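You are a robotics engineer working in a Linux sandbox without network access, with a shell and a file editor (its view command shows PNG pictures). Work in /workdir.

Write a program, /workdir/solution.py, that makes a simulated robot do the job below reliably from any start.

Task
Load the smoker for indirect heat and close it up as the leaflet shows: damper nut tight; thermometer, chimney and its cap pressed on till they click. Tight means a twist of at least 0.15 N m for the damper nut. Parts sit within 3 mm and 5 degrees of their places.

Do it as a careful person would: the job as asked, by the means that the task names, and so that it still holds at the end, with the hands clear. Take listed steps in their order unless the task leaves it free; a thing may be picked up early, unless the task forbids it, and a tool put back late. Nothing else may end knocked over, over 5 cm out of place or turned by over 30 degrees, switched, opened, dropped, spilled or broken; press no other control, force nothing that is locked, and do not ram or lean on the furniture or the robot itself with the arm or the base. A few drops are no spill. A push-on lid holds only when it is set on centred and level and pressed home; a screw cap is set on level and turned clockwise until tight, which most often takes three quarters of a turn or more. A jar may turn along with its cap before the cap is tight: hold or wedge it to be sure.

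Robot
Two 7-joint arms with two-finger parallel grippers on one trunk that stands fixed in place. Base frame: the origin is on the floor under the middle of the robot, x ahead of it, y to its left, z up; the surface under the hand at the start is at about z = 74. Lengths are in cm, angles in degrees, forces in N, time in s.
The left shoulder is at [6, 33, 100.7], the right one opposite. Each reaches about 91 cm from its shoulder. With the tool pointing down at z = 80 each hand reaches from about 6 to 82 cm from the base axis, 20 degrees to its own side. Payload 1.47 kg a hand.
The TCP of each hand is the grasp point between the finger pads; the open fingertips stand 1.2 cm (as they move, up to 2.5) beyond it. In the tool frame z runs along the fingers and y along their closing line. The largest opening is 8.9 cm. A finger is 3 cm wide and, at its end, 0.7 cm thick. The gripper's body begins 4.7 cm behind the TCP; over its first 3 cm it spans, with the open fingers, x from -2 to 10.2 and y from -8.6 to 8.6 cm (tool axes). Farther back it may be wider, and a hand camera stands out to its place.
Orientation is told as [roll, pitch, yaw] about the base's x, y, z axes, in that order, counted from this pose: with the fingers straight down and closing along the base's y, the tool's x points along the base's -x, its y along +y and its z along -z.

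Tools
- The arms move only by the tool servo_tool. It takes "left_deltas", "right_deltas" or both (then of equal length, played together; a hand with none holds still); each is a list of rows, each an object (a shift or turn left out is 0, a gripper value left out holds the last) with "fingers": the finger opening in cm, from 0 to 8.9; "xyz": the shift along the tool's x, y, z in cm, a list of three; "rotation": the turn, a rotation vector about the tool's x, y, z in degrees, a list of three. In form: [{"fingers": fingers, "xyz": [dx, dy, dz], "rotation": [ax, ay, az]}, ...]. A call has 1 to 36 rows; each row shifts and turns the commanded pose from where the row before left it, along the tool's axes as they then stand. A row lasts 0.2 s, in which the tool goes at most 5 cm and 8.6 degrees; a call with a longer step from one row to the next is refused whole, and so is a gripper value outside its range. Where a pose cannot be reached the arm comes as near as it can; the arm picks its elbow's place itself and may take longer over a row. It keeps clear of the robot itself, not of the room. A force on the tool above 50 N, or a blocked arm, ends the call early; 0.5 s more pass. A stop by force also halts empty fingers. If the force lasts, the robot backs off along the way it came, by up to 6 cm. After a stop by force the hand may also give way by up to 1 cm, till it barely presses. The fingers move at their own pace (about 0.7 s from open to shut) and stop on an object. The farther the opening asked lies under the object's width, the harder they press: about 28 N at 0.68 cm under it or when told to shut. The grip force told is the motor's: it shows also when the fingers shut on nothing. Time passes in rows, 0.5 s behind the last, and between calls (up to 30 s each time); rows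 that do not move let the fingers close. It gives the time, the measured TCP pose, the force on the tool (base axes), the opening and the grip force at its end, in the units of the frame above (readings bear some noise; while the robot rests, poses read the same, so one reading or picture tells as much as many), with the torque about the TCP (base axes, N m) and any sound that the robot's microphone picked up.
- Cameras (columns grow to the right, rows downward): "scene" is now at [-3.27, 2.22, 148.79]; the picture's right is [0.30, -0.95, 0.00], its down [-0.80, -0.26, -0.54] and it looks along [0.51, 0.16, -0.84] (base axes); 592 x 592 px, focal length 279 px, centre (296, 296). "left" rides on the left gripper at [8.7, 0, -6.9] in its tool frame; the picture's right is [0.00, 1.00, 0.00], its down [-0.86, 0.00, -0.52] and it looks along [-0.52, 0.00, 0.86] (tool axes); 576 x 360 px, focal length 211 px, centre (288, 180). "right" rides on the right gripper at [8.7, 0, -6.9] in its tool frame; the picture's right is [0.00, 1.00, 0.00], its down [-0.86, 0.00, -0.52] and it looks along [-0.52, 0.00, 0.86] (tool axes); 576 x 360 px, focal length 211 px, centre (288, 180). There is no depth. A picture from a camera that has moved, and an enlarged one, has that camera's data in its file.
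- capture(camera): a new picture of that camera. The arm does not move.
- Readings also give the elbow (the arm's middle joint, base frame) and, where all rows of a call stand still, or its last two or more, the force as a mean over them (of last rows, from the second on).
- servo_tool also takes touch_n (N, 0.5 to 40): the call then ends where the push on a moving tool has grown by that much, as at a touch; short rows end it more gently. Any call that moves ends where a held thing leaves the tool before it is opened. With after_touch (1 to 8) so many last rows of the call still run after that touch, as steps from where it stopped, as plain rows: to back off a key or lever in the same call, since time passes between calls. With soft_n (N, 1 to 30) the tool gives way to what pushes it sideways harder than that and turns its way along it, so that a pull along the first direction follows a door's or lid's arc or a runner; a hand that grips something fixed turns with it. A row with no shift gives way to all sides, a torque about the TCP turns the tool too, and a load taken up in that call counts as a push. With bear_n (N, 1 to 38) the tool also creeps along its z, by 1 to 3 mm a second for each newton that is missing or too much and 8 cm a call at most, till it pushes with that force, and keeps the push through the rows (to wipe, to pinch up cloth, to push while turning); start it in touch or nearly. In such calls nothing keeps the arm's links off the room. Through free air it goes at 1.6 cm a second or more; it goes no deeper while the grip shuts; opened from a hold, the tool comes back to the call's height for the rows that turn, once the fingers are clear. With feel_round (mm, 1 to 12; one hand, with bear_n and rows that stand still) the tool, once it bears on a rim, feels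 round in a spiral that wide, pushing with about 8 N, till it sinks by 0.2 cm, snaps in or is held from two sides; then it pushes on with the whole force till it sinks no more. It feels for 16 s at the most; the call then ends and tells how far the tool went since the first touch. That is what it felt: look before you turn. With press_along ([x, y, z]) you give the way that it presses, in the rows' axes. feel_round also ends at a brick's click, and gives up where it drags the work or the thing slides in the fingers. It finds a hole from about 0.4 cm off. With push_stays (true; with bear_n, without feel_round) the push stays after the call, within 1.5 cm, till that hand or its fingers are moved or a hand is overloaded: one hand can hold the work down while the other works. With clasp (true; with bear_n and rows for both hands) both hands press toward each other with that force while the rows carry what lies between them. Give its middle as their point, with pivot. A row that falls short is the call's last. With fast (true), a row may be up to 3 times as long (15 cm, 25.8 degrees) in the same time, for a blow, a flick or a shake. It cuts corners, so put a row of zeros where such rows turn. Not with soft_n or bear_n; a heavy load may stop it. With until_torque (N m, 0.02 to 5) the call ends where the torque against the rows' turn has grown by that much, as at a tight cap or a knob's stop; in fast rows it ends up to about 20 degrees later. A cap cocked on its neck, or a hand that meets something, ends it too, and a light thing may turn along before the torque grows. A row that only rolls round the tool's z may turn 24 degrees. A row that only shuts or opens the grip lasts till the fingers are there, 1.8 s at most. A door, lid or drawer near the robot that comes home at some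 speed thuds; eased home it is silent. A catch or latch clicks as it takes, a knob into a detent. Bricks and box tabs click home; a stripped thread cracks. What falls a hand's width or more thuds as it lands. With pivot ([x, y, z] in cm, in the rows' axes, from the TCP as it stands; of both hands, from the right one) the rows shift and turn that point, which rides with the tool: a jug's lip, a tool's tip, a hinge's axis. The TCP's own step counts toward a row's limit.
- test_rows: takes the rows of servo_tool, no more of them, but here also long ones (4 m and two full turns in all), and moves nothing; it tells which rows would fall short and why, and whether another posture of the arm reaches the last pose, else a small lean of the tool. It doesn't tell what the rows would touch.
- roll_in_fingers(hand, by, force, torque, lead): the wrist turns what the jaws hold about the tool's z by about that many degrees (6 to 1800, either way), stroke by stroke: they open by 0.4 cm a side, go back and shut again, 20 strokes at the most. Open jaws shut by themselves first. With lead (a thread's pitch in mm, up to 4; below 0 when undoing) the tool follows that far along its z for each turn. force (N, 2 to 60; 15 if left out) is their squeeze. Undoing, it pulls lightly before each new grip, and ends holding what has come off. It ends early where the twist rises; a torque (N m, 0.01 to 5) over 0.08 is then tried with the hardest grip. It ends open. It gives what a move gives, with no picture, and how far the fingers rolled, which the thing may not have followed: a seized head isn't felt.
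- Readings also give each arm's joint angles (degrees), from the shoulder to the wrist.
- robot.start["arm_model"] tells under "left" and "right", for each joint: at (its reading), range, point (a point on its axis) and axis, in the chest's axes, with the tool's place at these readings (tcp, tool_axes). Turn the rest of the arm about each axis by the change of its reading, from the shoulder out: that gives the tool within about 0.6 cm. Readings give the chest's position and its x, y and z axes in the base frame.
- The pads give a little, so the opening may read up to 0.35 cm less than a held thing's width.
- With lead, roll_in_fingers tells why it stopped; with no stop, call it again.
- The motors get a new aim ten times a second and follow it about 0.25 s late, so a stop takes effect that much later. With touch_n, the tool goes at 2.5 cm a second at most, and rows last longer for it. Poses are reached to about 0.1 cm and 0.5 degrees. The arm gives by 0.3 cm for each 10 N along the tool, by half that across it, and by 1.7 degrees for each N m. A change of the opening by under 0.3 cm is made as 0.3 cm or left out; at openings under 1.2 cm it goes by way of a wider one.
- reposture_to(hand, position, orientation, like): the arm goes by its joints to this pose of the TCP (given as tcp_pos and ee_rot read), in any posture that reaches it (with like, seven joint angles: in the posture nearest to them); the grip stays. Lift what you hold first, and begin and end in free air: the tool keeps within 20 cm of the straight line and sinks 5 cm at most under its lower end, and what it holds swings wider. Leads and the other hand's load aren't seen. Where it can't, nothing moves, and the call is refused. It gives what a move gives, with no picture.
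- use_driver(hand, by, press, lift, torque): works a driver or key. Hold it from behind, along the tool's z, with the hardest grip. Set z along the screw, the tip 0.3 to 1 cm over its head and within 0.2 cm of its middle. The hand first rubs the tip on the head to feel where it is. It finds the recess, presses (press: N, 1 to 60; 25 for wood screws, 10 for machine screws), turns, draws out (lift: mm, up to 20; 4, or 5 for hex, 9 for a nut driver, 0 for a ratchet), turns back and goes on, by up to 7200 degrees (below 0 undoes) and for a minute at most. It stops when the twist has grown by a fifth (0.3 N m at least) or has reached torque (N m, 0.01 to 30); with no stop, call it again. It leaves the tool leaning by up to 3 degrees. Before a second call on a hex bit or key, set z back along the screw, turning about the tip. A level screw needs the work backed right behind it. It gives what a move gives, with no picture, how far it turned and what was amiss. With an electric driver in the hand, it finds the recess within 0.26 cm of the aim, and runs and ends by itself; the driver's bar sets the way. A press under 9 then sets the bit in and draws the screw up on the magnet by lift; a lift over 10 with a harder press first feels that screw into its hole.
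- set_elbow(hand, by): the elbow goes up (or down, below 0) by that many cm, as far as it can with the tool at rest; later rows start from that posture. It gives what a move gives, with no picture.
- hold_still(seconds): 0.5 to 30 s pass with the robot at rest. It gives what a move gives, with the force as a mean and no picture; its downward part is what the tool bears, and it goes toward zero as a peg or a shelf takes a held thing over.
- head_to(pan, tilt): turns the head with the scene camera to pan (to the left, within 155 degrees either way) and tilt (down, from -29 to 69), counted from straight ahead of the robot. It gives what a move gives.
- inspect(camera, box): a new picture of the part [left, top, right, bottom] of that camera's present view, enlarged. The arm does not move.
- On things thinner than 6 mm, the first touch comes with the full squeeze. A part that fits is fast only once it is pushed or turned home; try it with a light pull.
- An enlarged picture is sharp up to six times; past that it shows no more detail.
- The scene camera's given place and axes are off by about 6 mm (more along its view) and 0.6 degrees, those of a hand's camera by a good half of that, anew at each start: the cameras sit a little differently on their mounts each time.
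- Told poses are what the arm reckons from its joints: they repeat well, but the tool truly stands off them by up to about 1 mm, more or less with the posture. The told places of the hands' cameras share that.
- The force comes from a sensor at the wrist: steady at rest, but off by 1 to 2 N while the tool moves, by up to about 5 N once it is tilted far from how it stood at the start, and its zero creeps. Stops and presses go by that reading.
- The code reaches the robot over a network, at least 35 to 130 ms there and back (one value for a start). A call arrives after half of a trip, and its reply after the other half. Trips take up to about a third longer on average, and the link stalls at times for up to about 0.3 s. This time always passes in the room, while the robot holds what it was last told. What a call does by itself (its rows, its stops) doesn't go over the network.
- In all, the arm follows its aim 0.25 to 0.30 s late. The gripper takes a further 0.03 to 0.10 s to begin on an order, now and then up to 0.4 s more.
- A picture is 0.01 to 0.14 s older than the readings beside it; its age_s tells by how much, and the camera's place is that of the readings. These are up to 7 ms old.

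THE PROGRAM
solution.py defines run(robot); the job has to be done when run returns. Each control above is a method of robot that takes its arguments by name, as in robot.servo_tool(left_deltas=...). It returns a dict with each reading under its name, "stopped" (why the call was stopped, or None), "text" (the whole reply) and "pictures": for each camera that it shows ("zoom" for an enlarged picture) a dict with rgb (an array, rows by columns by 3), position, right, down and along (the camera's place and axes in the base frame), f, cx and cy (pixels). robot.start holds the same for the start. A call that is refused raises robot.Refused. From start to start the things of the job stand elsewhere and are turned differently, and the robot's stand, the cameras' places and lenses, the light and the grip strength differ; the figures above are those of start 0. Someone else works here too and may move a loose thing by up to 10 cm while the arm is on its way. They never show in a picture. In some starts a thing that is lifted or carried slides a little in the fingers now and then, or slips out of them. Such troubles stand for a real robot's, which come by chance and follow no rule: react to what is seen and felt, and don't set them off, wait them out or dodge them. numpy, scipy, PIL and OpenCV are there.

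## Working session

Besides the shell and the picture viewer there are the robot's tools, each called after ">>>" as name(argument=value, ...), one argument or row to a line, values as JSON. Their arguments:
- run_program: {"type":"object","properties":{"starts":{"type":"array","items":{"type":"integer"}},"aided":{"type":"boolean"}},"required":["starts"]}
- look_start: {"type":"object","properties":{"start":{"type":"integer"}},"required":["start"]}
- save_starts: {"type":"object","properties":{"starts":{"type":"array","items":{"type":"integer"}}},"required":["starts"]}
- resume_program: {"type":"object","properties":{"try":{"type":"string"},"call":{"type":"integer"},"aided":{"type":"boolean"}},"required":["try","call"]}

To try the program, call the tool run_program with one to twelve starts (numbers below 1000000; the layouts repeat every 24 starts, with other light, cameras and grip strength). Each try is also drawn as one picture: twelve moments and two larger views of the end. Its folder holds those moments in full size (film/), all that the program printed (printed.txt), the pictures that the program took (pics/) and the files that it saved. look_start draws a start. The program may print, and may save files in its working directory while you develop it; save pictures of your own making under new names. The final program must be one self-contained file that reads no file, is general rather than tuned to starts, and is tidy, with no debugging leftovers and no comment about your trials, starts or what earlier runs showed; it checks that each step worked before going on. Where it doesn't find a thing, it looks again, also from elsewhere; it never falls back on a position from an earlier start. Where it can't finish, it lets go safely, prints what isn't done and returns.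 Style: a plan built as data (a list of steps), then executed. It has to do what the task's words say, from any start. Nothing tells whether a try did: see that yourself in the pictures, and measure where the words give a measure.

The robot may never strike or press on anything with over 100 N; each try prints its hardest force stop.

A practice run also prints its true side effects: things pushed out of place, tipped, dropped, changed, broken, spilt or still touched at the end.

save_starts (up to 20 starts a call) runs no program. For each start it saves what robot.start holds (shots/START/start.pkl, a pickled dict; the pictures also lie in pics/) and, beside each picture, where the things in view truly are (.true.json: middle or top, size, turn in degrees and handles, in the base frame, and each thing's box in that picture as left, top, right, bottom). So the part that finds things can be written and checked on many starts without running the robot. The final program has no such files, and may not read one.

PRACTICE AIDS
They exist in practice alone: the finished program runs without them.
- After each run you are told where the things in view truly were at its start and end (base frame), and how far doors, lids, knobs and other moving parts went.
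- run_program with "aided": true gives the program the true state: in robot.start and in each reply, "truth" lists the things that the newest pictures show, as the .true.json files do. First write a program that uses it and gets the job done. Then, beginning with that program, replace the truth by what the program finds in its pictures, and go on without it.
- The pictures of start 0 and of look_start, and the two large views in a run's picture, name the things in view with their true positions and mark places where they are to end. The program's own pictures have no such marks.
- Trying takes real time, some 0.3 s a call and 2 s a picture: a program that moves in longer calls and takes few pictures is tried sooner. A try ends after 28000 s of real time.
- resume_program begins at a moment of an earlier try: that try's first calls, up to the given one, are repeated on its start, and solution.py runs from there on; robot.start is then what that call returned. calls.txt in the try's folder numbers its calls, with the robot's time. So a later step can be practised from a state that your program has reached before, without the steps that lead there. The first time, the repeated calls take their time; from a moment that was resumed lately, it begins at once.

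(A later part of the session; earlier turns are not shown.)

```bash
cd /workdir; cat src/70_handling.py
```

```text
# ---------------------------------------------------------------------------------------- handling

IN_HAND, SLID = (0.4, 0.05, 0.5, 1, 8, 1), (1, 0.2, 1, 4, 25, 4)
IN_PLACE = (0.4, 0.4, 0.001, 0.01, 0.01, 4)
NUDGES = [(0, 0), (0, 0.14), (0, -0.14), (0.22, 0), (-0.22, 0), (0, 0.28), (0, -0.28),
          *product((0.25, -0.25), (0.2, -0.2)), (0, 0.07), (0, -0.07)]


class OutOfReach(Setback):
    """Neither hand has a way to a part."""


class Handler:
    """Takes the things of a scene from place to place."""

    def __init__(self, scene):
        self.scene = scene
        self.jolted = False       # whether something has fallen onto the smoker

    # Planning.

    def options(self, parts, goals, max_tilt):
        scene = self.scene
        found = [way for part in parts for way in transfers(scene.arms, part, goals, scene.things, max_tilt)]
        return sorted(found, key=lambda transfer: transfer.cost + 0.3 * scene.parked(transfer.arm))

    def choose(self, parts, goals, max_tilt):
        """The best transfer of one of the parts to one of the goals that an arm can follow, or None."""
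        scene, refused = self.scene, []
        for transfer in self.options(parts, goals, max_tilt):
            arm, part = transfer.arm, transfer.part
            pick, place = transfer.origin @ transfer.grip, raised(transfer.goal @ transfer.carry, transfer.drop)
            if any(arm is other and max(gap(pick, a)[1], gap(place, b)[1]) < 14 for other, a, b in refused):
                continue
            scene.make_way(arm)
            above_pick, above_place = (scene.hover_over(arm, pose, 7, transfer.opening) for pose in (pick, place))
            there = route(arm, scene.relief(), arm.pose, above_pick, min(arm.opening, transfer.opening))
            onward = there and route(arm, scene.relief(part), above_pick, above_place, transfer.hold.width,
                                     apply(inverse(transfer.carry), part.kind.shape.surface))
            if onward and arm.can_follow([*there, pick]) and arm.can_follow([*there, *onward, place]):
                return transfer
            refused.append((arm, pick, place))
            if len(refused) == 20:
                break
        return None

    def free_spots(self, part):
        """Free places on the bench that lie well apart, those in easy reach of both arms first."""
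        bench, relief = self.scene.bench, self.scene.relief(part)
        radius = length((part.kind.shape.corners - part.kind.shape.middle)[:, :2]).max()
        spots = np.array([bench.pose @ frame(x, y) for x, y in product(range(-30, 18, 2), range(-46, 47, 2))
                          if abs(x) + radius < 29 and abs(y) + radius < 45])
        room = np.vstack([circle(r, 0.1) for r in np.arange(0.5, radius + 2)])
        spots = spots[relief.lift(spots, room, 1) <= 0]
        costs = length(spots[:, :2, 3] - (40, 0)) + 3 * relief.lift(spots, circle(radius + 5, 0), 2)
        chosen = []
        for spot in spots[np.argsort(costs)]:
            if all(gap(spot, other)[0] > 9 for other in chosen):
                chosen.append(spot)
        return chosen

    def stage(self, part, suits=lambda trial: True):
        """Moves a part to a free place, to lie there in a way that suits. Tells whether there was a way.

        A round part that lies on its head may be set down on its side, to topple from there.
        """
        kind, rests = part.kind, list(part.kind.rests)
        if kind.fold == 0 and tilt_of(part.pose) > 95:
            rests.append(lying(kind.shape, 85))
        for spot, rest in product(self.free_spots(part)[:6], rests):
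            yaws = (0,) if kind.fold == 0 and not tilt_of(rest) else range(0, 360 // (kind.fold or 1), 45)
            poses = [spot @ frame(yaw=yaw) @ rest for yaw in yaws]
            if self.options([part], poses, MAX_TILT):
                poses = [pose for pose in poses if suits(replace(part, pose=pose))]
                transfer = poses and self.choose([part], poses, MAX_TILT)
                if transfer:
                    with self.holding(transfer):
                        self.set_aside(transfer)
                    return True
        return False

    def extricate(self, part):
        """Drags a part that is hemmed in to where it can be gripped. Tells whether there was such a place."""
        scene, others = self.scene, self.scene.besides(part)
        if np.isinf(ease_of_picking(scene.arms, part, scene.things)):
            relief = Relief(others, part.middle)
            for distance, heading in product((1.5, 3, 4.5), np.radians(range(0, 360, 45))):
                way = np.array([frame(*share * distance * np.array([np.cos(heading), np.sin(heading)])) @ part.pose
                                for share in (0.5, 1)])
                trial = replace(part, pose=way[-1])
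                if (relief.lift(way, part.kind.shape.surface, 0).max() < 0.25
                        and np.isfinite(ease_of_picking(scene.arms, trial, [*others, trial]))):
                    with suppress(OutOfReach):
                        self.drag(part, trial.pose)
                        part.views = ()
                        scene.examine(part)
                        return True
        return False

    # Carrying.

    @contextmanager
    def holding(self, transfer):
        """Picks the part up. After a setback it is put back, or looked for if it has left the fingers."""
        arm, part = transfer.arm, transfer.part
        try:
            self.pick(transfer)
            yield
        except Setback:
            if arm.load and arm.grips():
                with suppress(Setback):
                    arm.move(self.scene.hover_over(arm, arm.pose, max(transfer.goal[2, 3] + 8 - part.pose[2, 3], 3)), step=1.5)
                    self.set_aside(transfer._replace(goal=transfer.origin, drop=0), insist=True)
            if arm.load:
                self.jolted |= any(thing.kind is FIREBOX and lies_over(part.middle, thing) for thing in self.scene.things)
                self.lay_down(arm)
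                self.scene.look_for(part)
                self.scene.find([part])
            raise

    def pick(self, transfer):
        scene, arm, part, hold = self.scene, transfer.arm, transfer.part, transfer.hold
        scene.go(arm, scene.hover_over(arm, part.pose @ transfer.grip, 7, transfer.opening), transfer.opening)
        for height in (HEAD_ROOM, 0):
            if not scene.refit(part, [arm.look_at(part)], reach=0.6):
                self.back_off(arm, part, "is not where it was")
            scene.relocate(part, nearest_turn(part.kind, part.pose, transfer.origin))
            target = raised(part.pose @ transfer.grip, height)
            arm.align(raised(target, arm.pose[2, 3] - target[2, 3]), 0.12)
            if arm.feel_to(target, 4) > 0.3:
                self.back_off(arm, part, "is hemmed in")
        arm.align(target, 0.12)
        arm.set_fingers(hold.width - hold.squeeze)
        if not arm.grips() or abs(arm.opening - hold.width) > 0.4:
            arm.set_fingers(transfer.opening)
            self.back_off(arm, part, "was not gripped as it should be")
        slack = (inverse(arm.pose) @ part.pose - inverse(transfer.grip))[:3, 3]
        arm.take(part, frame(slack[0], 0, slack[2]) @ inverse(transfer.carry))
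        if np.allclose(transfer.grip, transfer.carry):
            part.trace = trace_of(part, arm.look_at(part), scene.things)
        arm.move(raised(arm.pose, 1), step=0.5)
        arm.move(scene.hover_over(arm, raised(arm.pose, -1), 4), step=1.5)
        self.check_load(arm, arm.look_at(part))

    def back_off(self, arm, part, reason):
        arm.move(self.scene.hover_over(arm, arm.pose, 4), step=2)
        self.scene.look_for(part)
        raise Setback(f"the {part.kind.name} {reason}")

    def check_load(self, arm, view):
        """Finds out whether the part has slid in the fingers, and how far."""
        part, others = arm.load, self.scene.besides(arm.load)
        outline = apply(part.pose, part.kind.shape.outline(apply(inverse(part.pose), view.eye))[0])
        if part.kind.small and hidden_by(others, outline, view.eye).any():
            return
        before = support_of(part, visible_edges(part, [view], others))
        for trace, spread, reach in ((part.trace, IN_HAND, 0.9), (None, SLID, 1.8)):
            trial = Thing(part.kind, part.pose, trace=trace)
            fit([trial], [view], others, spread, reach, view.tool[:3, :3])
            if trial.support > max(before + CLEARLY, SURE):
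                arm.take(part, inverse(view.tool) @ nearest_turn(part.kind, trial.pose, part.pose))
            if max(trial.support, before) > SURE:
                break
        part.trace = trace_of(part, view, others)

    def let_go(self, arm):
        if arm.load:
            arm.release()
        arm.set_fingers(release_opening(arm.opening))
        arm.move(raised(arm.pose, 2), step=0.7)
        arm.move(self.scene.hover_over(arm, raised(arm.pose, -2), 8), step=2)

    def lay_down(self, arm):
        """Lowers what is still in the fingers onto whatever lies below, and lets go."""
        if arm.grips():
            with suppress(Lost):
                arm.feel_to(raised(arm.pose, TABLE - apply(arm.pose, arm.load_points)[:, 2].min()), 3)
        self.let_go(arm)

    def set_aside(self, transfer, insist=False):
        """Sets the part in hand down at the transfer's goal, as a loose thing."""
        arm, part = transfer.arm, transfer.part
        landing = Landing(self, transfer, self.scene.bench, Fit(), insist)
        landing.bring()
        if not landing.lower(landing.drop or -0.5) and landing.height > landing.drop + 1.5 and not insist:
            raise Setback(f"something is in the way of the {part.kind.name}")
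        self.let_go(arm)
        part.pose = nearest_turn(part.kind, transfer.goal, part.pose) if part.kind.fold else transfer.goal
        if not self.scene.refit(part, [arm.look_at(part)]):
            self.scene.look_for(part)

    # Working on a part where it is.

    def reach(self, part, grips, costs, opening, price=lambda arm, poses: 0):
        """Brings an arm to just over the handiest of some tool poses in a part's frame."""
        scene = self.scene
        poses = (part.pose @ part.kind.symmetries[None] @ grips[:, None]).reshape(-1, 4, 4)
        totals, drops = Site(scene.arms, scene.things, part, poses[0, :3, 3]).place_costs(poses, opening, MAX_TILT)
        totals += [np.repeat(costs, len(part.kind.symmetries)) + price(arm, poses) + 0.3 * arm.effort(poses).clip(0, 4)
                   for arm in scene.arms]
        totals[:, drops > 0] = np.inf
        for which, index in zip(*np.unravel_index(np.argsort(totals, axis=None)[:12], totals.shape)):
            arm, pose = scene.arms[which], poses[index]
            with suppress(Setback):
                if np.isfinite(totals[which, index]):
                    scene.go(arm, scene.hover_over(arm, pose, 6, opening + 0.1), opening, then=[pose])
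                    arm.move(raised(pose, 1.8), step=2)
                    arm.align(raised(pose, 1.8))
                    return arm, pose
        raise OutOfReach(f"no hand can get at the {part.kind.name}")

    def grip_in_place(self, part, hold, price=lambda arm, poses: 0):
        grips, _, costs = grips_of(hold)
        arm, pose = self.reach(part, grips, costs, hold.width + 1.2, price)
        if arm.feel_to(pose, 4) > 0.3:
            self.let_go(arm)
            raise Setback(f"the fingers do not get round the {part.kind.name}")
        arm.set_fingers(hold.width - hold.squeeze)
        if not arm.grips():
            self.let_go(arm)
            raise Setback(f"the fingers missed the {part.kind.name}")
        return arm

    @contextmanager
    def touching(self, part, opening, step=0.2, price=lambda arm, poses: 0):
        """Sets the fingertips on top of a part."""
        arm, pose = self.reach(part, *touches_of(part.kind, opening), opening, price)
        try:
            if arm.feel_to(raised(pose, -1), 2.5, step) < 0.2:
                raise Setback(f"the fingertips missed the {part.kind.name}")
            yield arm
        finally:
            arm.rise(1.2)
            arm.move(self.scene.hover_over(arm, arm.pose, 5), step=2)

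    def feel_top(self, part, arms):
        """Feels with an upright hand how high a part's top lies. Returns the height and which of the arms felt it."""
        def price(arm, poses):
            return np.where(arm in arms, tilt_of(poses @ DOWN) + 3 * arm.strain(poses), np.inf)

        with self.touching(part, part.kind.straddle, 0.08, price) as arm:
            return apply(arm.pose, (0, 0, fingertip(arm.opening)))[2], arm

    def drag(self, part, goal):
        """Slides a part a little way with the fingertips on its top. Returns the arm that did it."""
        motion = slide(part.pose, goal, part.kind.shape.middle)
        lag = frame(*0.07 * unit(apply(motion, part.middle) - part.middle))
        for opening in (2.5, 0) if abs(yaw_of(motion)) > 3 else (0,):
            with suppress(OutOfReach), self.touching(part, opening) as arm:
                arm.rub_to(lag @ motion @ arm.pose, 3)
                self.scene.relocate(part, goal)
                return arm
        raise OutOfReach(f"no fingertip can get at the {part.kind.name}")

    def shove(self, part, hold, motion):
        """Grips a part where it stands and slides it, with all that is in it."""
        arm = self.grip_in_place(part, hold)
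        start = arm.pose
        try:
            for _ in range(2):
                if gap(arm.pose, motion @ start)[0] > 0.1:
                    arm.servo(rows_through(arm.pose, pace(arm.pose, [motion @ start], 0.3, 1)) + [{}])
            self.scene.relocate(part, slide(start, arm.pose, (0, 0, 0)) @ part.pose)
        finally:
            part.views = ()
            self.let_go(arm)
        self.scene.examine(part)

    def draw_firebox(self, box, by):
        """Draws the firebox by its rim, the freest way that leads toward the robot. Tells whether there was one."""
        scene = self.scene
        relief = Relief([thing for thing in scene.things if box not in thing.stack])
        shifts = [frame(share * by * np.cos(a), share * by * np.sin(a))
                  for share in (1, 0.85, 0.7, 0.5) for a in np.radians([180, 160, 200, 140, 220])]
        free = [shift for shift in shifts if relief.lift((shift @ box.pose)[None], box.kind.shape.surface, 0.5)[0] <= 0]
        if not free:
            return False
        rims = [Hold(((*point, 12.28),), 0.85, 1, (1.5,), spins=(spin, spin + 180))
                for point, spin in (((13.62, 0), 90), ((-13.62, 0), 90), ((0, 9.12), 0), ((0, -9.12), 0))]
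        self.shove(box, min(rims, key=lambda rim: apply(box.pose, rim.points[0])[0]), min(free, key=lambda shift: shift[0, 3]))
        return True


class Fit(NamedTuple):
    """How a part goes into its place."""
    entry: float = 0              # the height over its place from which it has to fit in
    pin: bool = False             # whether it goes onto a pin or into a hole
    max_tilt: float = 35          # of the tool
    detour: tuple = (0, 0)        # how far aside it comes down to its entry
    slack: float = 0.3            # the height over its place under which nothing else can stop it


class Landing:
    """A carried part's way to its place."""

    def __init__(self, handler, transfer, base, fit, insist=False):
        self.handler, self.transfer, self.base, self.fit, self.insist = handler, transfer, base, fit, insist
        self.scene, self.arm, self.part, self.drop = handler.scene, transfer.arm, transfer.part, transfer.drop
        self.seat, self.planned = inverse(base.pose) @ transfer.goal, inverse(transfer.carry)

    def tool(self, height=0.0, aside=(0, 0)):
        """The tool's pose when the part is at a height over its place, and aside from it along the base's axes."""
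        goal = self.base.pose @ frame(*aside) @ self.seat
        if self.part.kind.fold == 0:
            goal = nearest_turn(self.part.kind, goal, goal @ self.transfer.carry @ self.arm.load_pose)
        return raised(goal @ inverse(self.arm.load_pose), height)

    @property
    def height(self):
        """How high the part is over its place."""
        return self.arm.pose[2, 3] - self.tool()[2, 3]

    def allow_for_slide(self):
        """Makes sure that the hand still has room at the place after the part has slid in it."""
        distance, angle = gap(self.planned, self.arm.load_pose)
        if distance > 0.25 or angle > 3:
            site = Site([self.arm], self.scene.things, self.part, self.tool()[:3, 3])
            costs, drops = site.place_costs(self.tool()[None], self.transfer.hold.width, self.fit.max_tilt + 20)
            if np.isfinite(costs.min()):
                self.drop, self.planned = drops[0], self.arm.load_pose
            elif self.insist:
                self.arm.take(self.part, inverse(self.transfer.carry))
            else:
                raise Setback(f"the {self.part.kind.name} has slid too far in the fingers")

    def bring(self):
        """Carries the part to just over its place."""
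        scene, arm, detour = self.scene, self.arm, self.fit.detour
        self.allow_for_slide()
        lowest = self.tool(self.drop, detour)
        above = scene.hover_over(arm, lowest, max(scene.relief().lift(lowest[None], arm.load_points, 1)[0] + 1.5, 5))
        scene.go(arm, above)
        self.sight()
        arm.align(self.tool(self.height, detour))

    def sight(self):
        """Looks at the part in hand and at what it goes onto, in one view."""
        scene, part = self.scene, self.part
        near = np.vstack([apply(part.pose, part.kind.shape.hull), part.middle + block(-6, 6, -6, 6, -5, -5)])
        view = self.arm.look(near if part.kind.small else None)
        self.handler.check_load(self.arm, view)
        self.allow_for_slide()
        shown = [thing for thing in self.base.stack if thing is not scene.bench and scene.shows([view], thing)]
        if shown and max(support_of(thing, visible_edges(thing, [view], scene.things)) for thing in shown) < 0.12:
            raise Setback(f"the {self.base.kind.name} is not where it was")

    def lower(self, height, aside=(0, 0), step=0.16):
        """Lowers the part to a height over its place, or till it touches. Tells whether it got there."""
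        self.arm.align(self.tool(self.height, aside))
        if self.height > height:
            self.arm.feel_to(self.tool(height, aside), 3, step)
        return self.height < (height + 0.3 if height > 0 else self.fit.slack)

    def land(self):
        """Brings the part down till it rests. Where it catches on an edge, the way in is felt for."""
        arm, entry = self.arm, self.fit.entry
        self.bring()
        last_look = max(entry + 0.7, self.drop)
        if self.height > last_look + 1 and self.lower(last_look, self.fit.detour, 0.4):
            self.sight()
        for nudge in [(0, 0)] * 3 if self.fit.pin else NUDGES:
            if self.lower(self.drop or -0.3, nudge):
                return
            if self.height > max(entry, self.drop) + 0.9:
                break
            if (self.fit.pin or self.height < entry - 1) and self.feel_in():
                return
            arm.move(raised(arm.pose, max(entry + 0.7 - self.height, 0) if self.fit.pin else 0.6), step=0.6)
            self.sight()
        raise Setback(f"the {self.part.kind.name} does not go down")

    def feel_in(self):
        self.arm.bear_down(6, feel_round=4)
        if self.height < self.fit.entry - 0.3:
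            self.arm.feel_to(raised(self.arm.pose, min((self.drop or -0.3) - self.height, -0.1)), 3, 0.16)
        return self.height < self.drop + self.fit.slack
```

```bash
cd /workdir; cat src/80_job.py
```

```text
# --------------------------------------------------------------------------------------------- job

ATTEMPTS = 8
TOLERANCE = np.array([0.3, 5])    # how far and by what angle a part may be off its place


class Job:
    """Works through a plan. A step is taken again if it suffers a setback, or if its part has left its place."""

    def __init__(self, robot, plan):
        self.plan = plan
        self.scene = Scene(robot, [FIREBOX, BOARD] + [step.part for step in plan if isinstance(step, Put)])
        self.handler = Handler(self.scene)
        self.done = {}            # the thing that each finished step has dealt with
        self.tries = Counter()
        self.leeway = 4.3         # how far the firebox may yet be drawn from where it stood

    @property
    def left(self):
        return [step for step in self.plan if step not in self.done]

    def work(self):
        while self.left and self.tries[self.left[0]] < ATTEMPTS:
            self.attempt(self.left[0])
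            self.done = {step: part for step, part in self.done.items() if not part or part.base}

    def attempt(self, step):
        self.tries[step] += 1
        try:
            self.empty_hands()
            if self.tries[step] % 3 == 0:
                self.scene.survey()
            self.done[step] = step.perform(self)
            del self.tries[step]
            if self.handler.jolted:
                self.review()
        except Exception as setback:
            print(f"Trying to {step}: {setback}.")

    def review(self):
        """Looks whether a fall has knocked a part out of its place."""
        scene, self.handler.jolted = self.scene, False
        views = scene.look_round(self.the(FIREBOX).middle, 15, 3)
        for step, part in self.done.items():
            if isinstance(step, Put) and not part.fast and scene.shows(views, part):
                part.views = ()
                if not scene.refit(part, views, IN_PLACE, gain=0.15) and not step.fit.entry:
                    scene.look_for(part)
                elif not step.sits_well(self, part, 1.3):
                    part.base = None

    def empty_hands(self):
        for arm in self.scene.arms:
            if arm.load:
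                self.handler.lay_down(arm)

    def retire(self):
        """Lets go of whatever is held and takes the hands clear."""
        with suppress(Setback):
            self.empty_hands()
        for arm in self.scene.arms:
            with suppress(Setback):
                self.scene.park(arm)

    def the(self, kind):
        return self.scene.find([thing for thing in self.scene.inventory if thing.kind is kind])[0]

    def loose(self, kind):
        return self.scene.find([thing for thing in self.scene.inventory if thing.kind is kind and not thing.base])

    def next_up(self, kind):
        """The loose parts of a kind that may be taken: not those that lie at a place, and strays in the firebox first."""
        puts, parts = [step for step in self.left if isinstance(step, Put) and step.part is kind], self.loose(kind)
        parts = [part for part in parts if not any(put.accepts(self, part) for put in puts)] or parts
        return [part for part in parts if part.middle[2] > TABLE + 3 and lies_over(part.middle, self.the(FIREBOX))] or parts

    def make_room(self):
        """Draws the open firebox a little toward the robot, once. Tells whether it did."""
        leeway, self.leeway = self.leeway, 0
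        return leeway > 0 and not self.the(LID).base and self.handler.draw_firebox(self.the(FIREBOX), leeway)


class Survey:
    def __str__(self):
        return "find the parts"

    def perform(self, job):
        for _ in range(3):
            if job.scene.things != job.scene.inventory:
                job.scene.survey()


@dataclass(frozen=True, eq=False)
class Put:
    part: Kind
    onto: Kind
    place: tuple                  # of the part's origin, in the frame of what it goes onto
    fit: Fit = Fit()

    def __str__(self):
        return f"put the {self.part.name} in its place"

    def goal(self, job):
        return job.the(self.onto).pose @ frame(*self.place)

    def perform(self, job):
        scene, base = job.scene, job.the(self.onto)
        if job.tries[self] > 1 or not base.views:
            scene.examine(base)
        for part in job.loose(self.part):
            if self.accepts(job, part):
                return self.verify(job, part, scene.look_round(part.middle, self.part.shape.radius + 2, 1))
        transfer = self.prepare(job)
        arm, part, clicks = transfer.arm, transfer.part, scene.clicks
        with job.handler.holding(transfer):
            Landing(job.handler, transfer, base, self.fit).land()
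            job.handler.let_go(arm)
        part.fast, part.sided = self.fit.pin and scene.clicks > clicks, False
        return self.verify(job, part, [arm.look_at(part)])

    def prepare(self, job):
        """A transfer of a part to the place. If there is none, the part or the firebox is shifted till there is."""
        for _ in range(4):
            parts = job.next_up(self.part)
            if self.part not in (BRIQUETTE, STICK) or job.tries[self] > 1:
                job.scene.examine(parts[0])
            transfer = job.handler.choose(parts, tipped(self.part, self.goal(job)), self.fit.max_tilt)
            if transfer:
                return transfer
            if not (self.stage(job, parts[0]) or job.handler.extricate(parts[0]) or job.make_room()):
                break
        raise Setback(f"there is no way to grip the {self.part.name}")

    def stage(self, job, part):
        """Moves a part to where it lies handy for its place. Tells whether there was a way."""
        goals, others = tipped(self.part, self.goal(job)), job.scene.besides(part)
        return job.handler.stage(part, lambda trial: transfers(job.scene.arms, trial, goals, [*others, trial], self.fit.max_tilt))

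    def seat(self, job, part):
        return nearest_turn(part.kind, self.goal(job), part.pose)

    def offset(self, job, part):
        """How far and by what angle a part is off its place."""
        seat = self.seat(job, part)
        return np.array([length(apply(seat, part.kind.shape.middle) - part.middle), gap(seat, part.pose)[1]])

    def sits_well(self, job, part, share=1.0):
        """Whether a part lies within a share of the tolerance of its place."""
        return np.all(self.offset(job, part) <= share * TOLERANCE)

    def accepts(self, job, part):
        """Whether a part lies so near its place that there is no use in setting it in again."""
        return not part.sided and self.sits_well(job, part, 2.5 if part.kind is BRIQUETTE or job.tries[self] > 3 else 1)

    def measure(self, job, part, views):
        """Finds out how a part lies that has been left in its place, from more sides if there is a doubt."""
        scene, seat = job.scene, self.seat(job, part)
        level = slide(seat, part.pose, part.kind.shape.middle) @ seat
        scene.relocate(part, nearest_turn(part.kind, level, self.goal(job)))
        part.views = ()
        scene.refit(part, views, IN_PLACE, 0.5, gain=0 if part.kind.may_drop else 0.1)
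        if part.kind is BRIQUETTE or part.support < SURE or not self.sits_well(job, part, 0.6):
            loose = part.stack[1:]
            views += scene.look_round(part.middle, part.kind.shape.radius + 2, 2, [11] * (len(loose) > 1))
            for thing in loose:
                thing.views = ()
                scene.refit(thing, views, IN_PLACE, 0.6)
            if not scene.refit(part, views, ANY_WAY, gain=0.1):
                scene.look_for(part)
                raise Setback(f"the {part.kind.name} is not in its place")
        print(f"The {part.kind.name} is {{:.2f}} cm and {{:.1f}} degrees off its place.".format(*self.offset(job, part)))

    def verify(self, job, part, views):
        """Makes sure that a part sits in its place. A briquette is slid there; another part has to be set in again."""
        part.base = job.the(self.onto)
        try:
            self.measure(job, part, views)
            for share in (0.7, 0.8, 0.85, 0.9, 1, 1):
                if part.kind is BRIQUETTE and not self.sits_well(job, part, share):
                    with suppress(OutOfReach):
                        self.measure(job, part, [job.handler.drag(part, self.seat(job, part)).look_at(part)])
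            if not (part.fast or self.accepts(job, part)):
                raise Setback(f"the {part.kind.name} is off its place")
        except Setback:
            part.base = None
            raise
        return part


@dataclass(frozen=True, eq=False)
class Centre:
    """Slides a part back to its place if loading it has shifted it."""
    put: Put

    def __str__(self):
        return f"centre the {self.put.part.name}"

    def perform(self, job):
        part = job.the(self.put.part)
        for share in (0.6, 0.7, 0.8):
            if not self.put.sits_well(job, part, share):
                job.handler.shove(part, part.kind.holds[0], slide(part.pose, self.put.seat(job, part), part.kind.shape.middle))


@dataclass(frozen=True, eq=False)
class Fetch:
    """Moves a part out from behind the smoker while that is open, if the lid would bar the way to it."""
    part: Kind
    lid: Put

    def __str__(self):
        return f"bring the {self.part.name} within reach"

    def perform(self, job):
        scene, part = job.scene, job.the(self.part)
        closed = [Thing(LID, self.lid.goal(job)) if thing.kind is LID else thing for thing in scene.things]
        if ease_of_picking(scene.arms, part, closed) > 7:
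            scene.examine(part)
            job.handler.stage(part) or job.make_room() and job.handler.stage(part)


@dataclass(frozen=True, eq=False)
class Tighten:
    part: Kind
    torque: float                 # N m
    lead: float                   # mm

    def __str__(self):
        return f"tighten the {self.part.name}"

    def perform(self, job):
        nut = job.the(self.part)
        upright = self.part.holds[0]._replace(depths=(0.3,), pitches=(0,))
        arm = job.handler.grip_in_place(nut, upright, lambda arm, poses: np.abs(arm.heading(poses)[1] - 130) / 40)
        try:
            arm.servo([{"rotation": [0, 0, 10]}] * 9 + [{}], bear_n=4)
            for _ in range(4):
                reply = arm.call("roll_in_fingers", hand=arm.name, by=1080, force=15, torque=self.torque, lead=self.lead)
                if "torque asked for" in str(reply["stopped"]):
                    return nut
        finally:
            nut.base.views = ()
            job.handler.let_go(arm)
        raise Setback(f"the {self.part.name} does not get tight")


@dataclass(frozen=True, eq=False)
class TryOn:
    """Tells a part's like ends apart: the catch in the one that belongs on top holds up a cap that is set on loosely."""
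    part: Kind
    cap: Put
    least: float                  # how far the cap's top then stands over the part's

    def __str__(self):
        return f"stand the {self.part.name} the right way up"

    def perform(self, job):
        part, cap = job.the(self.part), job.the(self.cap.part)
        clicks = job.scene.clicks
        if not cap.base:
            self.cap.perform(job)
        top, arm = job.handler.feel_top(cap, job.scene.arms)
        if job.scene.clicks > clicks:
            cap.fast, job.done[self.cap] = True, cap
            return part
        if not self.cap.stage(job, cap):
            raise Setback(f"there is no way to take the {cap.kind.name} off")
        rise = top - job.handler.feel_top(part, [arm])[0]
        print(f"The {cap.kind.name} stood {rise:.2f} cm over the {self.part.name}.")
        if rise < self.least:
            part.pose, part.base, part.sided = part.pose @ self.part.flips[1], None, True
            raise Setback("it is upside down")
        return part


@dataclass(frozen=True, eq=False)
class Press:
    part: Kind

    def __str__(self):
        return f"press the {self.part.name} home"

    def perform(self, job):
        part = job.the(self.part)
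        if not part.fast:
            clicks, part.base.views = job.scene.clicks, ()
            topmost = max((thing for thing in job.scene.things if length((thing.middle - part.middle)[:2]) < 1),
                          key=lambda thing: thing.middle[2])
            with job.handler.touching(topmost, topmost.kind.straddle) as arm:
                for force in (16, 26, 36):
                    if job.scene.clicks == clicks:
                        arm.bear_down(force)
            if job.scene.clicks == clicks:
                raise Setback(f"the {self.part.name} did not click")
            part.fast = True
        return part


CELLS = ((-2.62, 5.03), (-2.62, -5.03), (-2.62, 0), (2.62, 0), (2.62, 5.03), (2.62, -5.03))
DEEP = Fit(6.9, slack=1.5)
SET_BASKET = Put(BASKET, FIREBOX, (-7.2, 0, 2.9), DEEP)
CLOSE_UP = Put(LID, FIREBOX, (0, 0, 11.5), Fit(0.8))
SET_CAP = Put(CAP, LID, (8.8, 4, 6.2 + PIPE_LENGTH - 0.96), Fit(1.0, pin=True))
PLAN = [
    Survey(),
    SET_BASKET,
    *(Put(BRIQUETTE, BASKET, (x, y, 0.4), Fit(1.7)) for x, y in CELLS),
    Centre(SET_BASKET),
    *(Put(STICK, BASKET, (x, 0, 3.2)) for x in (-2.62, 2.62)),
    Put(PAN, FIREBOX, (7.2, 0, 2.9), DEEP),
    Put(BAFFLE, FIREBOX, (0, 0, 2.9), DEEP),
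    Put(CUP, FIREBOX, (16.33, 0, 4.25), Fit(2.35, detour=(0.5, 0))),
    Put(GRATE, FIREBOX, (0, 0, 9.8), Fit(2.5)),
    Put(MEAT, FIREBOX, (7.2, 0, 10.27)),
    *(Fetch(part, CLOSE_UP) for part in (DAMPER, NUT, THERMOMETER, PIPE, CAP)),
    CLOSE_UP,
    Put(DAMPER, LID, (-7.5, 0, 6.2), Fit(2.1, pin=True)),
    Put(NUT, LID, (-7.5, 0, 7.45), Fit(0.85, pin=True)),
    Tighten(NUT, torque=0.22, lead=1),
    Put(THERMOMETER, LID, (6.6, -4.2, 7), Fit(1.2, pin=True)),
    Press(THERMOMETER),
    Put(PIPE, LID, (8.8, 4, 6.2), Fit(1.3, pin=True, max_tilt=50)),
    TryOn(PIPE, SET_CAP, least=2.72),
    Press(PIPE),
    SET_CAP,
    Press(CAP),
]


def run(robot):
    job = Job(robot, PLAN)
    try:
        job.work()
    finally:
        job.retire()
        for task in dict.fromkeys(map(str, job.left)):
            print(f"Not done: {task}.")
```

```bash
cd /workdir; cat src/60_scene.py; cat dev/hook.py; cat dev/e1.py; cat dev/e5.py
```

```text
# ------------------------------------------------------------------------------------------- scene

SEEN = 0.3                        # the least support of a thing that is where it is taken to be
LIKELY = 0.4                      # the least support that bears out a guess
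SURE = 0.5                        # the support that leaves no doubt about its pose
CLEARLY = 0.2                     # the gain in support from which a thing counts as having moved
SEARCH_ORDER = [[FIREBOX, LID], [BASKET, PAN, GRATE, BOARD, MEAT, STICK], [BAFFLE],
                [BRIQUETTE, CUP, DAMPER, NUT, THERMOMETER, PIPE, CAP]]
FLOORS = {BOARD: 0.8, FIREBOX: 2.9, PAN: 0.15, GRATE: 0.47, LID: 6.2}
PARKED = {name: frame(26, 52 * side, 110, 100 * side) @ DOWN for name, side in HANDS.items()}


class Scene:
    """What stands on the bench, and the arms that move about over it and look at it."""

    def __init__(self, robot, kinds):
        self.readings = dict(robot.start, clicks=0)
        self.arms = [Arm(robot, name, self.readings) for name in HANDS]
        self.bench = Thing(BENCH, frame(), found=False)
        self.inventory = [self.bench] + [Thing(kind, frame(), found=False) for kind in kinds]
        self.asides = cycle((0, 4, -4, 2, -2))

    @property
    def clicks(self):
        return self.readings["clicks"]

    @property
    def things(self):
        return [thing for thing in self.inventory if all(link.found for link in thing.stack)]

    @property
    def standing(self):
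        return [thing for thing in self.things if all(thing is not arm.load for arm in self.arms)]

    def besides(self, thing):
        return [other for other in self.things if other is not thing]

    def relief(self, without=None):
        return Relief([thing for thing in self.standing if thing is not without])

    def relocate(self, thing, pose):
        """Moves a thing in the model, and with it all that rests on it."""
        for other in self.inventory:
            if other.base is thing:
                self.relocate(other, pose @ inverse(thing.pose) @ other.pose)
        thing.pose = pose

    # Getting about.

    def go(self, arm, pose, opening=None, then=()):
        """Takes an arm to a pose, round and over everything known, once the other arm is out of the way."""
        if pose is not PARKED[arm.name]:
            self.make_way(arm)
        poses = route(arm, self.relief(), arm.pose, pose, min(arm.opening, 9 if opening is None else opening), arm.load_points)
        if poses is None or not arm.can_follow([*poses, *then]):
            raise Setback(f"there is no way for the {arm.name} arm")
        arm.move(*poses, opening=opening)

    def make_way(self, arm):
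        for other in self.arms:
            if other is not arm:
                self.park(other)

    def parked(self, arm):
        return gap(arm.pose, PARKED[arm.name])[0] < 3

    def park(self, arm):
        if not self.parked(arm):
            self.go(arm, PARKED[arm.name])
            arm.unwind()

    def hover_over(self, arm, pose, height, opening=None):
        """The highest pose, up to a height over the given one, that suits the arm and is clear of the shelf."""
        poses = np.array([raised(pose, h) for h in [*np.arange(height, HEAD_ROOM, -0.5), HEAD_ROOM]])
        fine = (arm.strain(poses) < 1.05) & (shelf_room(self.bench, poses, hand_points(opening or arm.opening)) > 1.6)
        return poses[np.argmax(fine) if fine.any() else -1]

    # Looking.

    def survey(self):
        """Looks down on the whole bench, each time from other spots, and finds whatever is not known yet."""
        views, aside = [], next(self.asides)
        for arm, spots in zip(self.arms, ((22, 50), (-28, -2))):
            views += self.overhead(arm, [(41 + aside, y + aside, 95 * arm.side) for y in spots])
        if not self.bench.found:
            for arm in self.arms:
                arm.camera.learn_from_fingers([view for view in views if view.camera is arm.camera])
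            self.bench.pose, self.bench.found = find_bench(views), True
        x, y = self.bench.pose[:2, 3]
        for arm, spots in zip(self.arms[::-1], ((-14, -38), (36, 10))):
            views += self.overhead(arm, [(x + 13 - aside, y + spot + aside, 180) for spot in spots])
        fit([self.bench], views)
        area = np.array([(x - 36, y - 60), (x + 34, y + 60)])
        self.take_stock(views, area)
        fit([thing for thing in self.standing if thing.kind in (FIREBOX, LID, BASKET, PAN, STICK) and not thing.base],
            views, self.things, calibrate=True)
        for thing in self.standing[1:]:
            if not thing.base and thing.views:
                fit([thing], thing.views, self.things, reach=0.3)
        for thing in self.inventory[1:]:
            if not thing.found or not thing.base and thing.support < LIKELY:
                self.track_down(thing, views, area, (TABLE, TABLE + FLOORS[BOARD]))

    def overhead(self, arm, spots):
        views = []
        for x, y, heading in spots:
            pose = looking_at(np.array([x, y, TABLE]), 39, heading, 90)
            if self.bench.found:
                self.go(arm, pose, 8.9)
            else:
                arm.move(*sweep_poses(arm, arm.pose, pose), opening=8.9)
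            views += [arm.look(), arm.look(block(-18, 18, -18, 18, 0, 0) + (x, y, TABLE))]
        return views

    def look_round(self, point, radius, count, wider=()):
        """Views of what lies within a radius of a point, and within any wider ones, from as many sides as asked."""
        relief, views = self.relief(), []
        poses = np.array([looking_at(point, max(22, 1.8 * radius) + farther, heading, elevation)
                          for farther, heading, elevation in product((0, 8, 18), range(0, 360, 20), (90, 75, 60, 48, 35))])
        eyes, targets = (poses @ CAMERA_MOUNT)[:, :3, 3], point + block(-1.5, 1.5, -1.5, 1.5, 0.5, 0.5)
        screens = [thing for thing in self.standing if length(thing.middle - point) > 2]
        costs = np.array([4 * hidden_by(screens, targets, eye).mean() for eye in eyes])
        room = shelf_room(self.bench, poses, hand_points(8.9))
        costs += length(eyes - point) / 20 + (tilt_of(poses @ DOWN) / 60) ** 2 + np.interp(room, (1.4, 3), (2, 0))
        costs += angle_between(eyes - point, np.array([0, 0, 1])) > 50
        costs[(relief.hand_lift(poses, 8.9, 2) > -2) | (room < 1.4)] = np.inf
        for _ in range(count + 3):
            totals = np.array([np.where(relief.arm_lift(arm, poses) > 0, np.inf, costs + arm.effort(poses)) for arm in self.arms])
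            which, index = np.unravel_index(totals.argmin(), totals.shape)
            if len(views) == count * (1 + len(wider)) or not np.isfinite(totals.min()):
                break
            costs += 3 * np.clip(1 - angle_between(eyes - point, eyes[index] - point) / 40, 0, 1)
            with suppress(Setback):
                self.go(self.arms[which], poses[index], 8.9)
                views += [self.arms[which].look(point + r * np.vstack([np.eye(3), -np.eye(3)])) for r in (radius, *wider)]
        if not views:
            raise Setback("there is nowhere to look from")
        return views

    def shows(self, views, thing):
        """Whether the views take in enough of a thing's place to tell if it is there."""
        spans = [span.sum() for _, _, span in visible_edges(thing, views, self.things).values()]
        return max(spans, default=0) > 2.5 * thing.kind.shape.radius

    def refit(self, thing, views, spread=ON_TABLE, reach=0.7, gain=0.0):
        """Improves a thing's pose by new views. Tells whether they show it within about reach of where it was.

        Its earlier views go on counting unless the new ones clearly show it elsewhere.
        It stays as it is unless its support grows by the gain.
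        """
        others, trial = self.besides(thing), Thing(thing.kind, thing.pose)
        before = support_of(trial, visible_edges(trial, views, others))
        fit([trial], views, others, spread, reach)
        thing.support = trial.support
        if trial.support < SEEN:
            return False
        if thing.views and (trial.support < before + CLEARLY or length(trial.middle - thing.middle) < 0.3):
            views, trial.pose = best_views([*thing.views, *views], thing.middle, 6), thing.pose
            fit([trial], views, others, spread, 0.3)
        thing.views = views
        if not gain or thing.support > before + gain:
            self.relocate(thing, trial.pose)
        return True

    def take_stock(self, views, area, floors=()):
        """Forgets loose things that the views no longer show, and searches them for the missing ones."""
        for thing in self.standing[1:]:
            near = best_views(views, thing.middle, 4)
            if not thing.base and sum(self.shows([view], thing) for view in near) >= 2:
                thing.found = self.refit(thing, near)
        for kinds, least in product(SEARCH_ORDER, (0.55, 0.43, 0.33)):
            missing = [thing for thing in self.inventory if not thing.found and thing.kind in kinds]
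            if missing:
                boards = [(t, TABLE + FLOORS[BOARD]) for t in self.things if t.kind is BOARD and BRIQUETTE in kinds]
                for find in search([thing.kind for thing in missing], views, self.things, area,
                                   [(self.bench, TABLE), *boards, *floors], least):
                    thing = next(thing for thing in missing if thing.kind is find.kind and not thing.found)
                    self.relocate(thing, find.pose)
                    thing.found, thing.support, thing.views = True, find.support, best_views(views, find.middle, 5)

    def floors_near(self, point, within):
        """The level surfaces near a point, as (the thing each belongs to, height)."""
        return [(thing, thing.pose[2, 3] + FLOORS[thing.kind]) for thing in self.standing
                if thing.kind in FLOORS and length((thing.middle - point)[:2]) < thing.kind.shape.radius + within]

    def look_closely(self, thing):
        """Finds out from close by, and from several sides, just how a thing lies."""
        small = thing.kind.small
        views = self.look_round(thing.middle, thing.kind.shape.radius + 3 * small, 2 + small)
        if small:
            heights = [TABLE] + [height for _, height in self.floors_near(thing.middle, 2)]
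            pose_freely(thing, views, self.besides(thing), heights)
            thing.views = views
        else:
            level = min(tilt_of(thing.pose @ flip) for flip in thing.kind.flips) < 0.1
            self.refit(thing, views, ON_TABLE if level else ANY_WAY)

    def examine(self, thing):
        """Takes a close look at a thing, and searches for it if it is not there."""
        middle = thing.middle
        self.look_closely(thing)
        if thing.support < (SEEN if thing.base else SURE):
            self.look_for(thing.stack[0])
            if thing not in self.things or length(thing.middle - middle) > 1:
                raise Setback(f"the {thing.kind.name} is not where it was")

    def look_for(self, thing):
        """Searches round the place where a thing went missing."""
        if thing.found:
            thing.found, thing.base, thing.lost_at = False, None, thing.middle
        near, radius, relief = thing.lost_at, 13 + thing.kind.shape.radius, self.relief()
        spot = np.array([*near[:2] + next(self.asides) / 2, max(TABLE + 3, relief.top(near, 2) - 9)])
        views, area = self.look_round(spot, radius, 3), near[:2] + np.outer((-1, 1), (radius + 8,) * 2)
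        self.take_stock(views, area, [floor for floor in self.floors_near(near, 12) if floor[0].kind is not BOARD])
        if not thing.found or thing.support < SURE + 0.1 * thing.kind.small:
            self.track_down(thing, views, area, np.arange(TABLE, relief.top(near, 8) + 0.5))

    def track_down(self, thing, views, area, heights):
        """Takes a close look at the likeliest places of a thing that is missing or in doubt, and keeps the best."""
        known = [other for other in self.standing if thing not in other.stack]
        guesses = [replace(thing)] * thing.found + hunt(thing.kind, views, known, Relief(known), area, heights)
        tried, best = [], replace(thing, support=LIKELY, found=False)
        for guess in sorted(guesses, key=lambda guess: -guess.support):
            if best.support < SURE and len(tried) < 3 and all(length(guess.middle - middle) > 2 for middle in tried):
                tried.append(guess.middle)
                self.relocate(thing, guess.pose)
                thing.found, thing.views = True, ()
                self.look_closely(thing)
                best = replace(thing) if thing.support > best.support else best
        self.relocate(thing, best.pose)
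        thing.found, thing.support, thing.views = best.found, best.support, best.views

    def find(self, candidates):
        """Those of the things whose place is known. If there are none, they are searched for far and near."""
        def found():
            return [thing for thing in candidates if thing in self.things]

        if not found():
            self.survey()
        if not found() and candidates[0].stack[0].lost_at is not None:
            self.look_for(candidates[0].stack[0])
        if not found():
            raise Setback(f"the {candidates[0].kind.name} is nowhere to be seen")
        return found()
# ---- dev hook (never in the final file)
import sys, pickle, time, traceback, os
np.set_printoptions(precision=2,suppress=True,linewidth=200)
NAMES={'smoker firebox':FIREBOX,'charcoal basket':BASKET,'charcoal briquette':BRIQUETTE,'hickory stick':STICK,'heat baffle':BAFFLE,'drip pan':PAN,'cooking grate':GRATE,'peppered brisket piece':MEAT,'smoker lid':LID,'vent damper':DAMPER,'grease cup':CUP,'damper nut':NUT,'lid thermometer':THERMOMETER,'chimney pipe':PIPE,'chimney cap':CAP,'fittings board':BOARD}
class Dev: n=0; v=0; job=None; truth=None; depth=0; t=0
LAST={}
def watch():
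    held=[a.load.kind for a in Dev.job.arms if a.load] if Dev.job else []
    for x in Dev.truth:
        k=NAMES.get(x['name']); c=np.array(x['centre']); old=LAST.setdefault(x['name'],[]); most={BRIQUETTE:6,STICK:2}.get(k,1)
        if not k: continue
        d=[length(c-o) for o in old]
        if k in held or Dev.job and any(t.kind is k and t.base and length(t.middle-c)<1.5 for t in Dev.job.things) and len(old)==most==1 and min(d)>3: LAST[x['name']]=[]
        elif len(old)<most and min(d,default=9)>1: old.append(c)
        elif d and min(d)>0.35:
            seen=[np.array(y['centre']) for y in Dev.truth if y['name']==x['name']]
            i=min(range(len(old)),key=lambda i:d[i]+99*any(length(old[i]-q)<.35 for q in seen))
            print(f"  TRUTH moved {x['name']} {old[i]} -> {c} tilt {x['tilt']} call {Dev.n}"); old[i]=c
class Spy:
    def __init__(s,r): s._r=r; s.start=r.start; s.Refused=r.Refused
    def __getattr__(s,name):
        f=getattr(s._r,name)
        def g(**k):
            r=f(**k); Dev.n+=1; Dev.t=r.get('time_s',Dev.t)
            if r.get('truth'):
                Dev.truth=r['truth']; watch()
            if r.get('heard') and name in('test_rows','capture','inspect'): print('HEARD in',name,r['heard'],Dev.n)
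            if name=='test_rows':
                if 'short' in r['text']: print('   test:',r['text'][:260])
            elif name not in('capture','inspect'):
                h=k.get('hand') or ('left' if 'left_deltas' in k else 'right'); rows=k.get(h+'_deltas',[])
                opt={a:(np.round(b,2).tolist() if a=='press_along' else b) for a,b in k.items() if not a.endswith('deltas') and a not in('hand','press_along')}
                ex=[l for l in r['text'].split('\n') if not l.startswith(('left_','right_','chest','head','time_s','stopped','stops so','truth')) and 'joints allow' not in l]
                st=(r['stopped'] or '').replace('the force on the tool changed by as much as was asked; the commanded pose now lies on the row\'s line, as far along as the tool got','TOUCH').replace('stopped in ','')
                print(f"   c{Dev.n} {Dev.t:.0f}s {h[0]} {name if name!='servo_tool' else len(rows)} {opt or ''} p{r[h+'_tcp_pos']} r{r[h+'_ee_rot']} F{r[h+'_contact_force']} T{r[h+'_ft_torque']} w{r[h+'_grip_width']} g{r[h+'_gripper_force']} J{np.round(r[h+'_joint angles']).astype(int).tolist()} e{r[h+'_elbow'][2]:.0f} {st} {ex or ''}".replace(', ',','))
            return r
        return g
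_View=View.__init__
def vinit(s,picture,camera,opening):
    _View(s,picture,camera,opening); Dev.v+=1; s.id=Dev.v; s.path=os.path.abspath(f'v{Dev.v:03d}.pkl')
    j=Dev.job; hand=[a.name for a in j.arms if a.camera is camera][0]
    pickle.dump(dict(picture={k:(cv2.imencode('.png',v)[1] if k=='rgb' else v) for k,v in picture.items()},hand=hand,shift=camera.shift,offset=camera.offset,opening=opening,things=[(t.kind.name,t.pose) for t in j.things],truth=Dev.truth,call=Dev.n),open(f'v{Dev.v:03d}.pkl','wb'))
View.__init__=vinit
def truth_of(t):
    c=[x for x in Dev.truth or [] if NAMES.get(x['name']) is t.kind]
    if not c: return ''
    x=min(c,key=lambda x:length(np.array(x['centre'])-t.middle)); m=t.middle-([0,0,1.25] if t.kind is FIREBOX else 0)
    return f" | truth d{m-np.array(x['centre'])} yaw {x['yaw']} tilt {x['tilt']}"
_fit=fit
def fit(things,views,*a,**k):
    if Dev.depth or len(things)!=1 or not views: return _fit(things,views,*a,**k)
    t=things[0]; m0=t.middle; p0=t.pose; _fit(things,views,*a,**k)
    print(f"  fit v{','.join(str(v.id) for v in views)} {t.kind.name} sup {t.support:.2f} at{t.middle} yaw {yaw_of(t.pose):.1f} tilt {tilt_of(t.pose):.1f} d{t.middle-m0} r{motion_of(t.pose@inverse(p0))[3:].round(1)}{truth_of(t)}")
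    with open('fits.pkl','ab') as f: pickle.dump(([v.id for v in views],t.kind.name,p0,t.pose,t.support),f)
def quiet(name,after):
    f=globals()[name]
    def g(*a,**k):
        Dev.depth+=1; t0=time.process_time()
        try: r=f(*a,**k)
        finally: Dev.depth-=1
        after(r,a,time.process_time()-t0); return r
    globals()[name]=g
def tell(t): return f"{t.kind.name} {t.middle} yaw {yaw_of(t.pose):.0f} tilt {tilt_of(t.pose):.0f} sup {t.support:.2f}"
quiet('search',lambda r,a,dt:print(f'  search {len(a[0])} least {a[-1]} {dt:.1f}s:','; '.join(tell(t) for t in r)))
quiet('hunt',lambda r,a,dt:print(f'  hunt v{[v.id for v in a[1]]} {dt:.1f}s:','; '.join(tell(t) for t in sorted(r,key=lambda t:-t.support)[:6])))
def pf(r,a,dt):
    print(f'  freely v{[v.id for v in a[1]]} {dt:.1f}s',tell(a[0]),truth_of(a[0]))
    with open('fits.pkl','ab') as f: pickle.dump(([v.id for v in a[1]],a[0].kind.name,a[0].pose,a[0].pose,a[0].support),f)
quiet('pose_freely',pf)
_choose=Handler.choose
def choose(s,parts,goals,mt):
    t0=time.process_time(); r=_choose(s,parts,goals,mt); part=r.part if r else parts[0]
    print(f'  choose {time.process_time()-t0:.1f}s',tell(part),r and f"{r.arm.name} cost {r.cost:.2f} open {r.opening:.1f} drop {r.drop:.2f} tilts {tilt_of(part.pose@r.grip@DOWN):.0f}/{tilt_of(r.goal@r.carry@DOWN):.0f}/{tilt_of(r.goal):.0f} tip{apply(r.grip,[0,0,fingertip(r.hold.width)])} to {r.goal[:3,3]}"); return r
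_check=Handler.check_load
def check(s,arm,view):
    t=arm.load; m=t.kind.shape.middle; p0=arm.load_pose; Dev.depth+=1; b=support_of(t,visible_edges(t,[view],s.scene.things))
    try: _check(s,arm,view)
    finally: Dev.depth-=1
    c=[x for x in Dev.truth or [] if NAMES.get(x['name']) is t.kind]; tr=''
    if c:
        x=min(c,key=lambda x:length(np.array(x['centre'])-t.middle)); tr=f" | true{apply(inverse(view.tool),x['centre'])} tilt {x['tilt']} (est {tilt_of(t.pose):.0f})"
    print(f"  load v{view.id} {t.kind.name} at{apply(arm.load_pose,m)} s{b:.2f} {f'SLID d{apply(arm.load_pose,m)-apply(p0,m)} r{motion_of(arm.load_pose@inverse(p0))[3:].round(1)}' if p0 is not arm.load_pose else ''}{tr}")
Handler.check_load=check
Handler.choose=choose
_refit=Scene.refit
def refit(s,t,views,*a,**k):
    m0=t.middle; Dev.depth+=1
    try: r=_refit(s,t,views,*a,**k)
    finally: Dev.depth-=1
    print(f"  refit v{','.join(str(v.id) for v in views)} {t.kind.name} {'' if r else 'GONE '}s{t.support:.2f} n{len(t.views)} at{t.middle} yaw {yaw_of(t.pose):.1f} tilt {tilt_of(t.pose):.1f} d{t.middle-m0}{truth_of(t)}"); return r
Scene.refit=refit
_init=Job.__init__
def init(s,*a): _init(s,*a); Dev.job=s.scene; Dev.J=s
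Job.__init__=init
def state(job):
    I=job.scene.inventory
    return dict(things=[(t.kind.name,t.pose,t.support,I.index(t.base) if t.base else None,t.found,[getattr(v,'path',None) for v in t.views]) for t in I],cams=[(a.camera.shift,a.camera.offset,a.camera.certainty) for a in job.scene.arms],done={PLAN.index(s):I.index(t) if t else None for s,t in job.done.items()},home=[I.index(t) for t in I if t.fast],sided=[I.index(t) for t in I if t.sided],leeway=job.leeway,call=Dev.n,v=Dev.v)
_attempt=Job.attempt
def attempt(s,step):
    i=PLAN.index(step); n=s.tries[step]+1
    print(f'== step {i} {step} call {Dev.n} t {Dev.t} real {time.time()-Dev.t0:.0f}'); pickle.dump(state(s),open(f"state{i}{'' if n==1 else '_%d'%n}.pkl",'wb'))
    return _attempt(s,step)
Job.attempt=attempt
for _c in (Survey,Put,Centre,Fetch,Tighten,TryOn,Press):
    def _w(f):
        def g(*a):
            try: return f(*a)
            except Setback: raise
            except Exception: traceback.print_exc(file=sys.stdout); raise
        return g
    _c.perform=_w(_c.perform)
_verify=Put.measure
def verify(step,s,part,*a,**k):
    try: return _verify(step,s,part,*a,**k)
    finally:
        c=[x for x in Dev.truth or [] if NAMES.get(x['name']) is part.kind]; b=[x for x in Dev.truth or [] if NAMES.get(x['name']) is step.onto]
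        if c and b:
            x=min(c,key=lambda x:length(np.array(x['centre'])-part.middle)); B=[t for t in s.scene.inventory if t.kind is step.onto][0]
            P=nearest_turn(B.kind,frame(*b[0]['centre'][:2],b[0]['foot_top_z'][0],b[0]['yaw']),B.pose)@frame(-B.kind.shape.middle[0])
            d=apply(inverse(P),x['centre'])-step.place-[0,0,x['size'][2]/2]
            print(f"  TRUE offset {part.kind.name} {d} yaw {(x['yaw']-b[0]['yaw']+45)%90-45:.0f} tilt {x['tilt']}")
Put.measure=verify
def restore(robot,path):
    st=pickle.load(open(path,'rb'))
    s0=pickle.load(open(os.path.dirname(path)+'/start0.pkl','rb')); pickle.dump(s0,open('start0.pkl','wb'))
    now=robot._r.hold_still(seconds=.5); robot.start={**s0,**{k:v for k,v in now.items() if k!='pictures'}}
    job=Job(robot,PLAN); sc=job.scene; I=sc.inventory; seen={}
    for a,c in zip(sc.arms,st['cams']): a.camera.shift,a.camera.offset,a.camera.certainty=c
    def view(p):
        if p not in seen:
            d=pickle.load(open(p,'rb')); d['picture']['rgb']=cv2.imdecode(d['picture']['rgb'],1); v=seen[p]=View.__new__(View); _View(v,d['picture'],sc.arms[d['hand']=='right'].camera,d['opening']); v.id=-int(p[-7:-4]); v.path=p
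        return seen[p]
    for t,x in zip(I,st['things']): t.pose,t.support,t.base,t.found,t.views=x[1],x[2],None if x[3] is None else I[x[3]],x[4],[view(p) for p in x[5]]
    job.done={PLAN[i]:None if j is None else I[j] for i,j in st['done'].items()}; [setattr(I[j],a,True) for a,k in(('fast','home'),('sided','sided')) for j in st.get(k,[])]; job.leeway=st['leeway']
    Dev.n=st['call']+1; return job
_run=run
def run(robot):
    sys.stdout=open('log.txt','w',buffering=1); Dev.t0=time.time(); robot=Spy(robot)
    if 'arm_model' in robot.start: pickle.dump({k:({h:{a:b for a,b in p.items() if a!='rgb'} for h,p in v.items()} if k=='pictures' else v) for k,v in robot.start.items()},open('start0.pkl','wb'))
    try: globals().get('experiment',_run)(robot)
    except Exception: traceback.print_exc(file=sys.stdout)
    print('END calls',Dev.n,'t',Dev.t,'real',round(time.time()-Dev.t0))
ATTEMPTS=4
def experiment(robot):
    job=restore(robot,'/workdir/runs/024_start29/state28.pkl'); h=job.handler
    pipe=job.the(PIPE)
    def height(t,o):
        with h.touching(t,o) as arm:
            z0=arm.pose[2,3]; arm.bear_down(3); z=apply(arm.pose,[0,0,fingertip(arm.opening)])[2]
            print('HEIGHT',t.kind.name,arm.name,z0,arm.pose[2,3],z)
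        return z
    a=height(pipe,2.5)
    job.attempt(PLAN[29]); cap=job.the(CAP)
    b=height(cap,0); print('DIFF',b-a)
    with h.touching(cap,0) as arm:
        for f in (3,5,7,9,11,13,15,18,21,24,27,30): arm.bear_down(f)
    job.retire()
```

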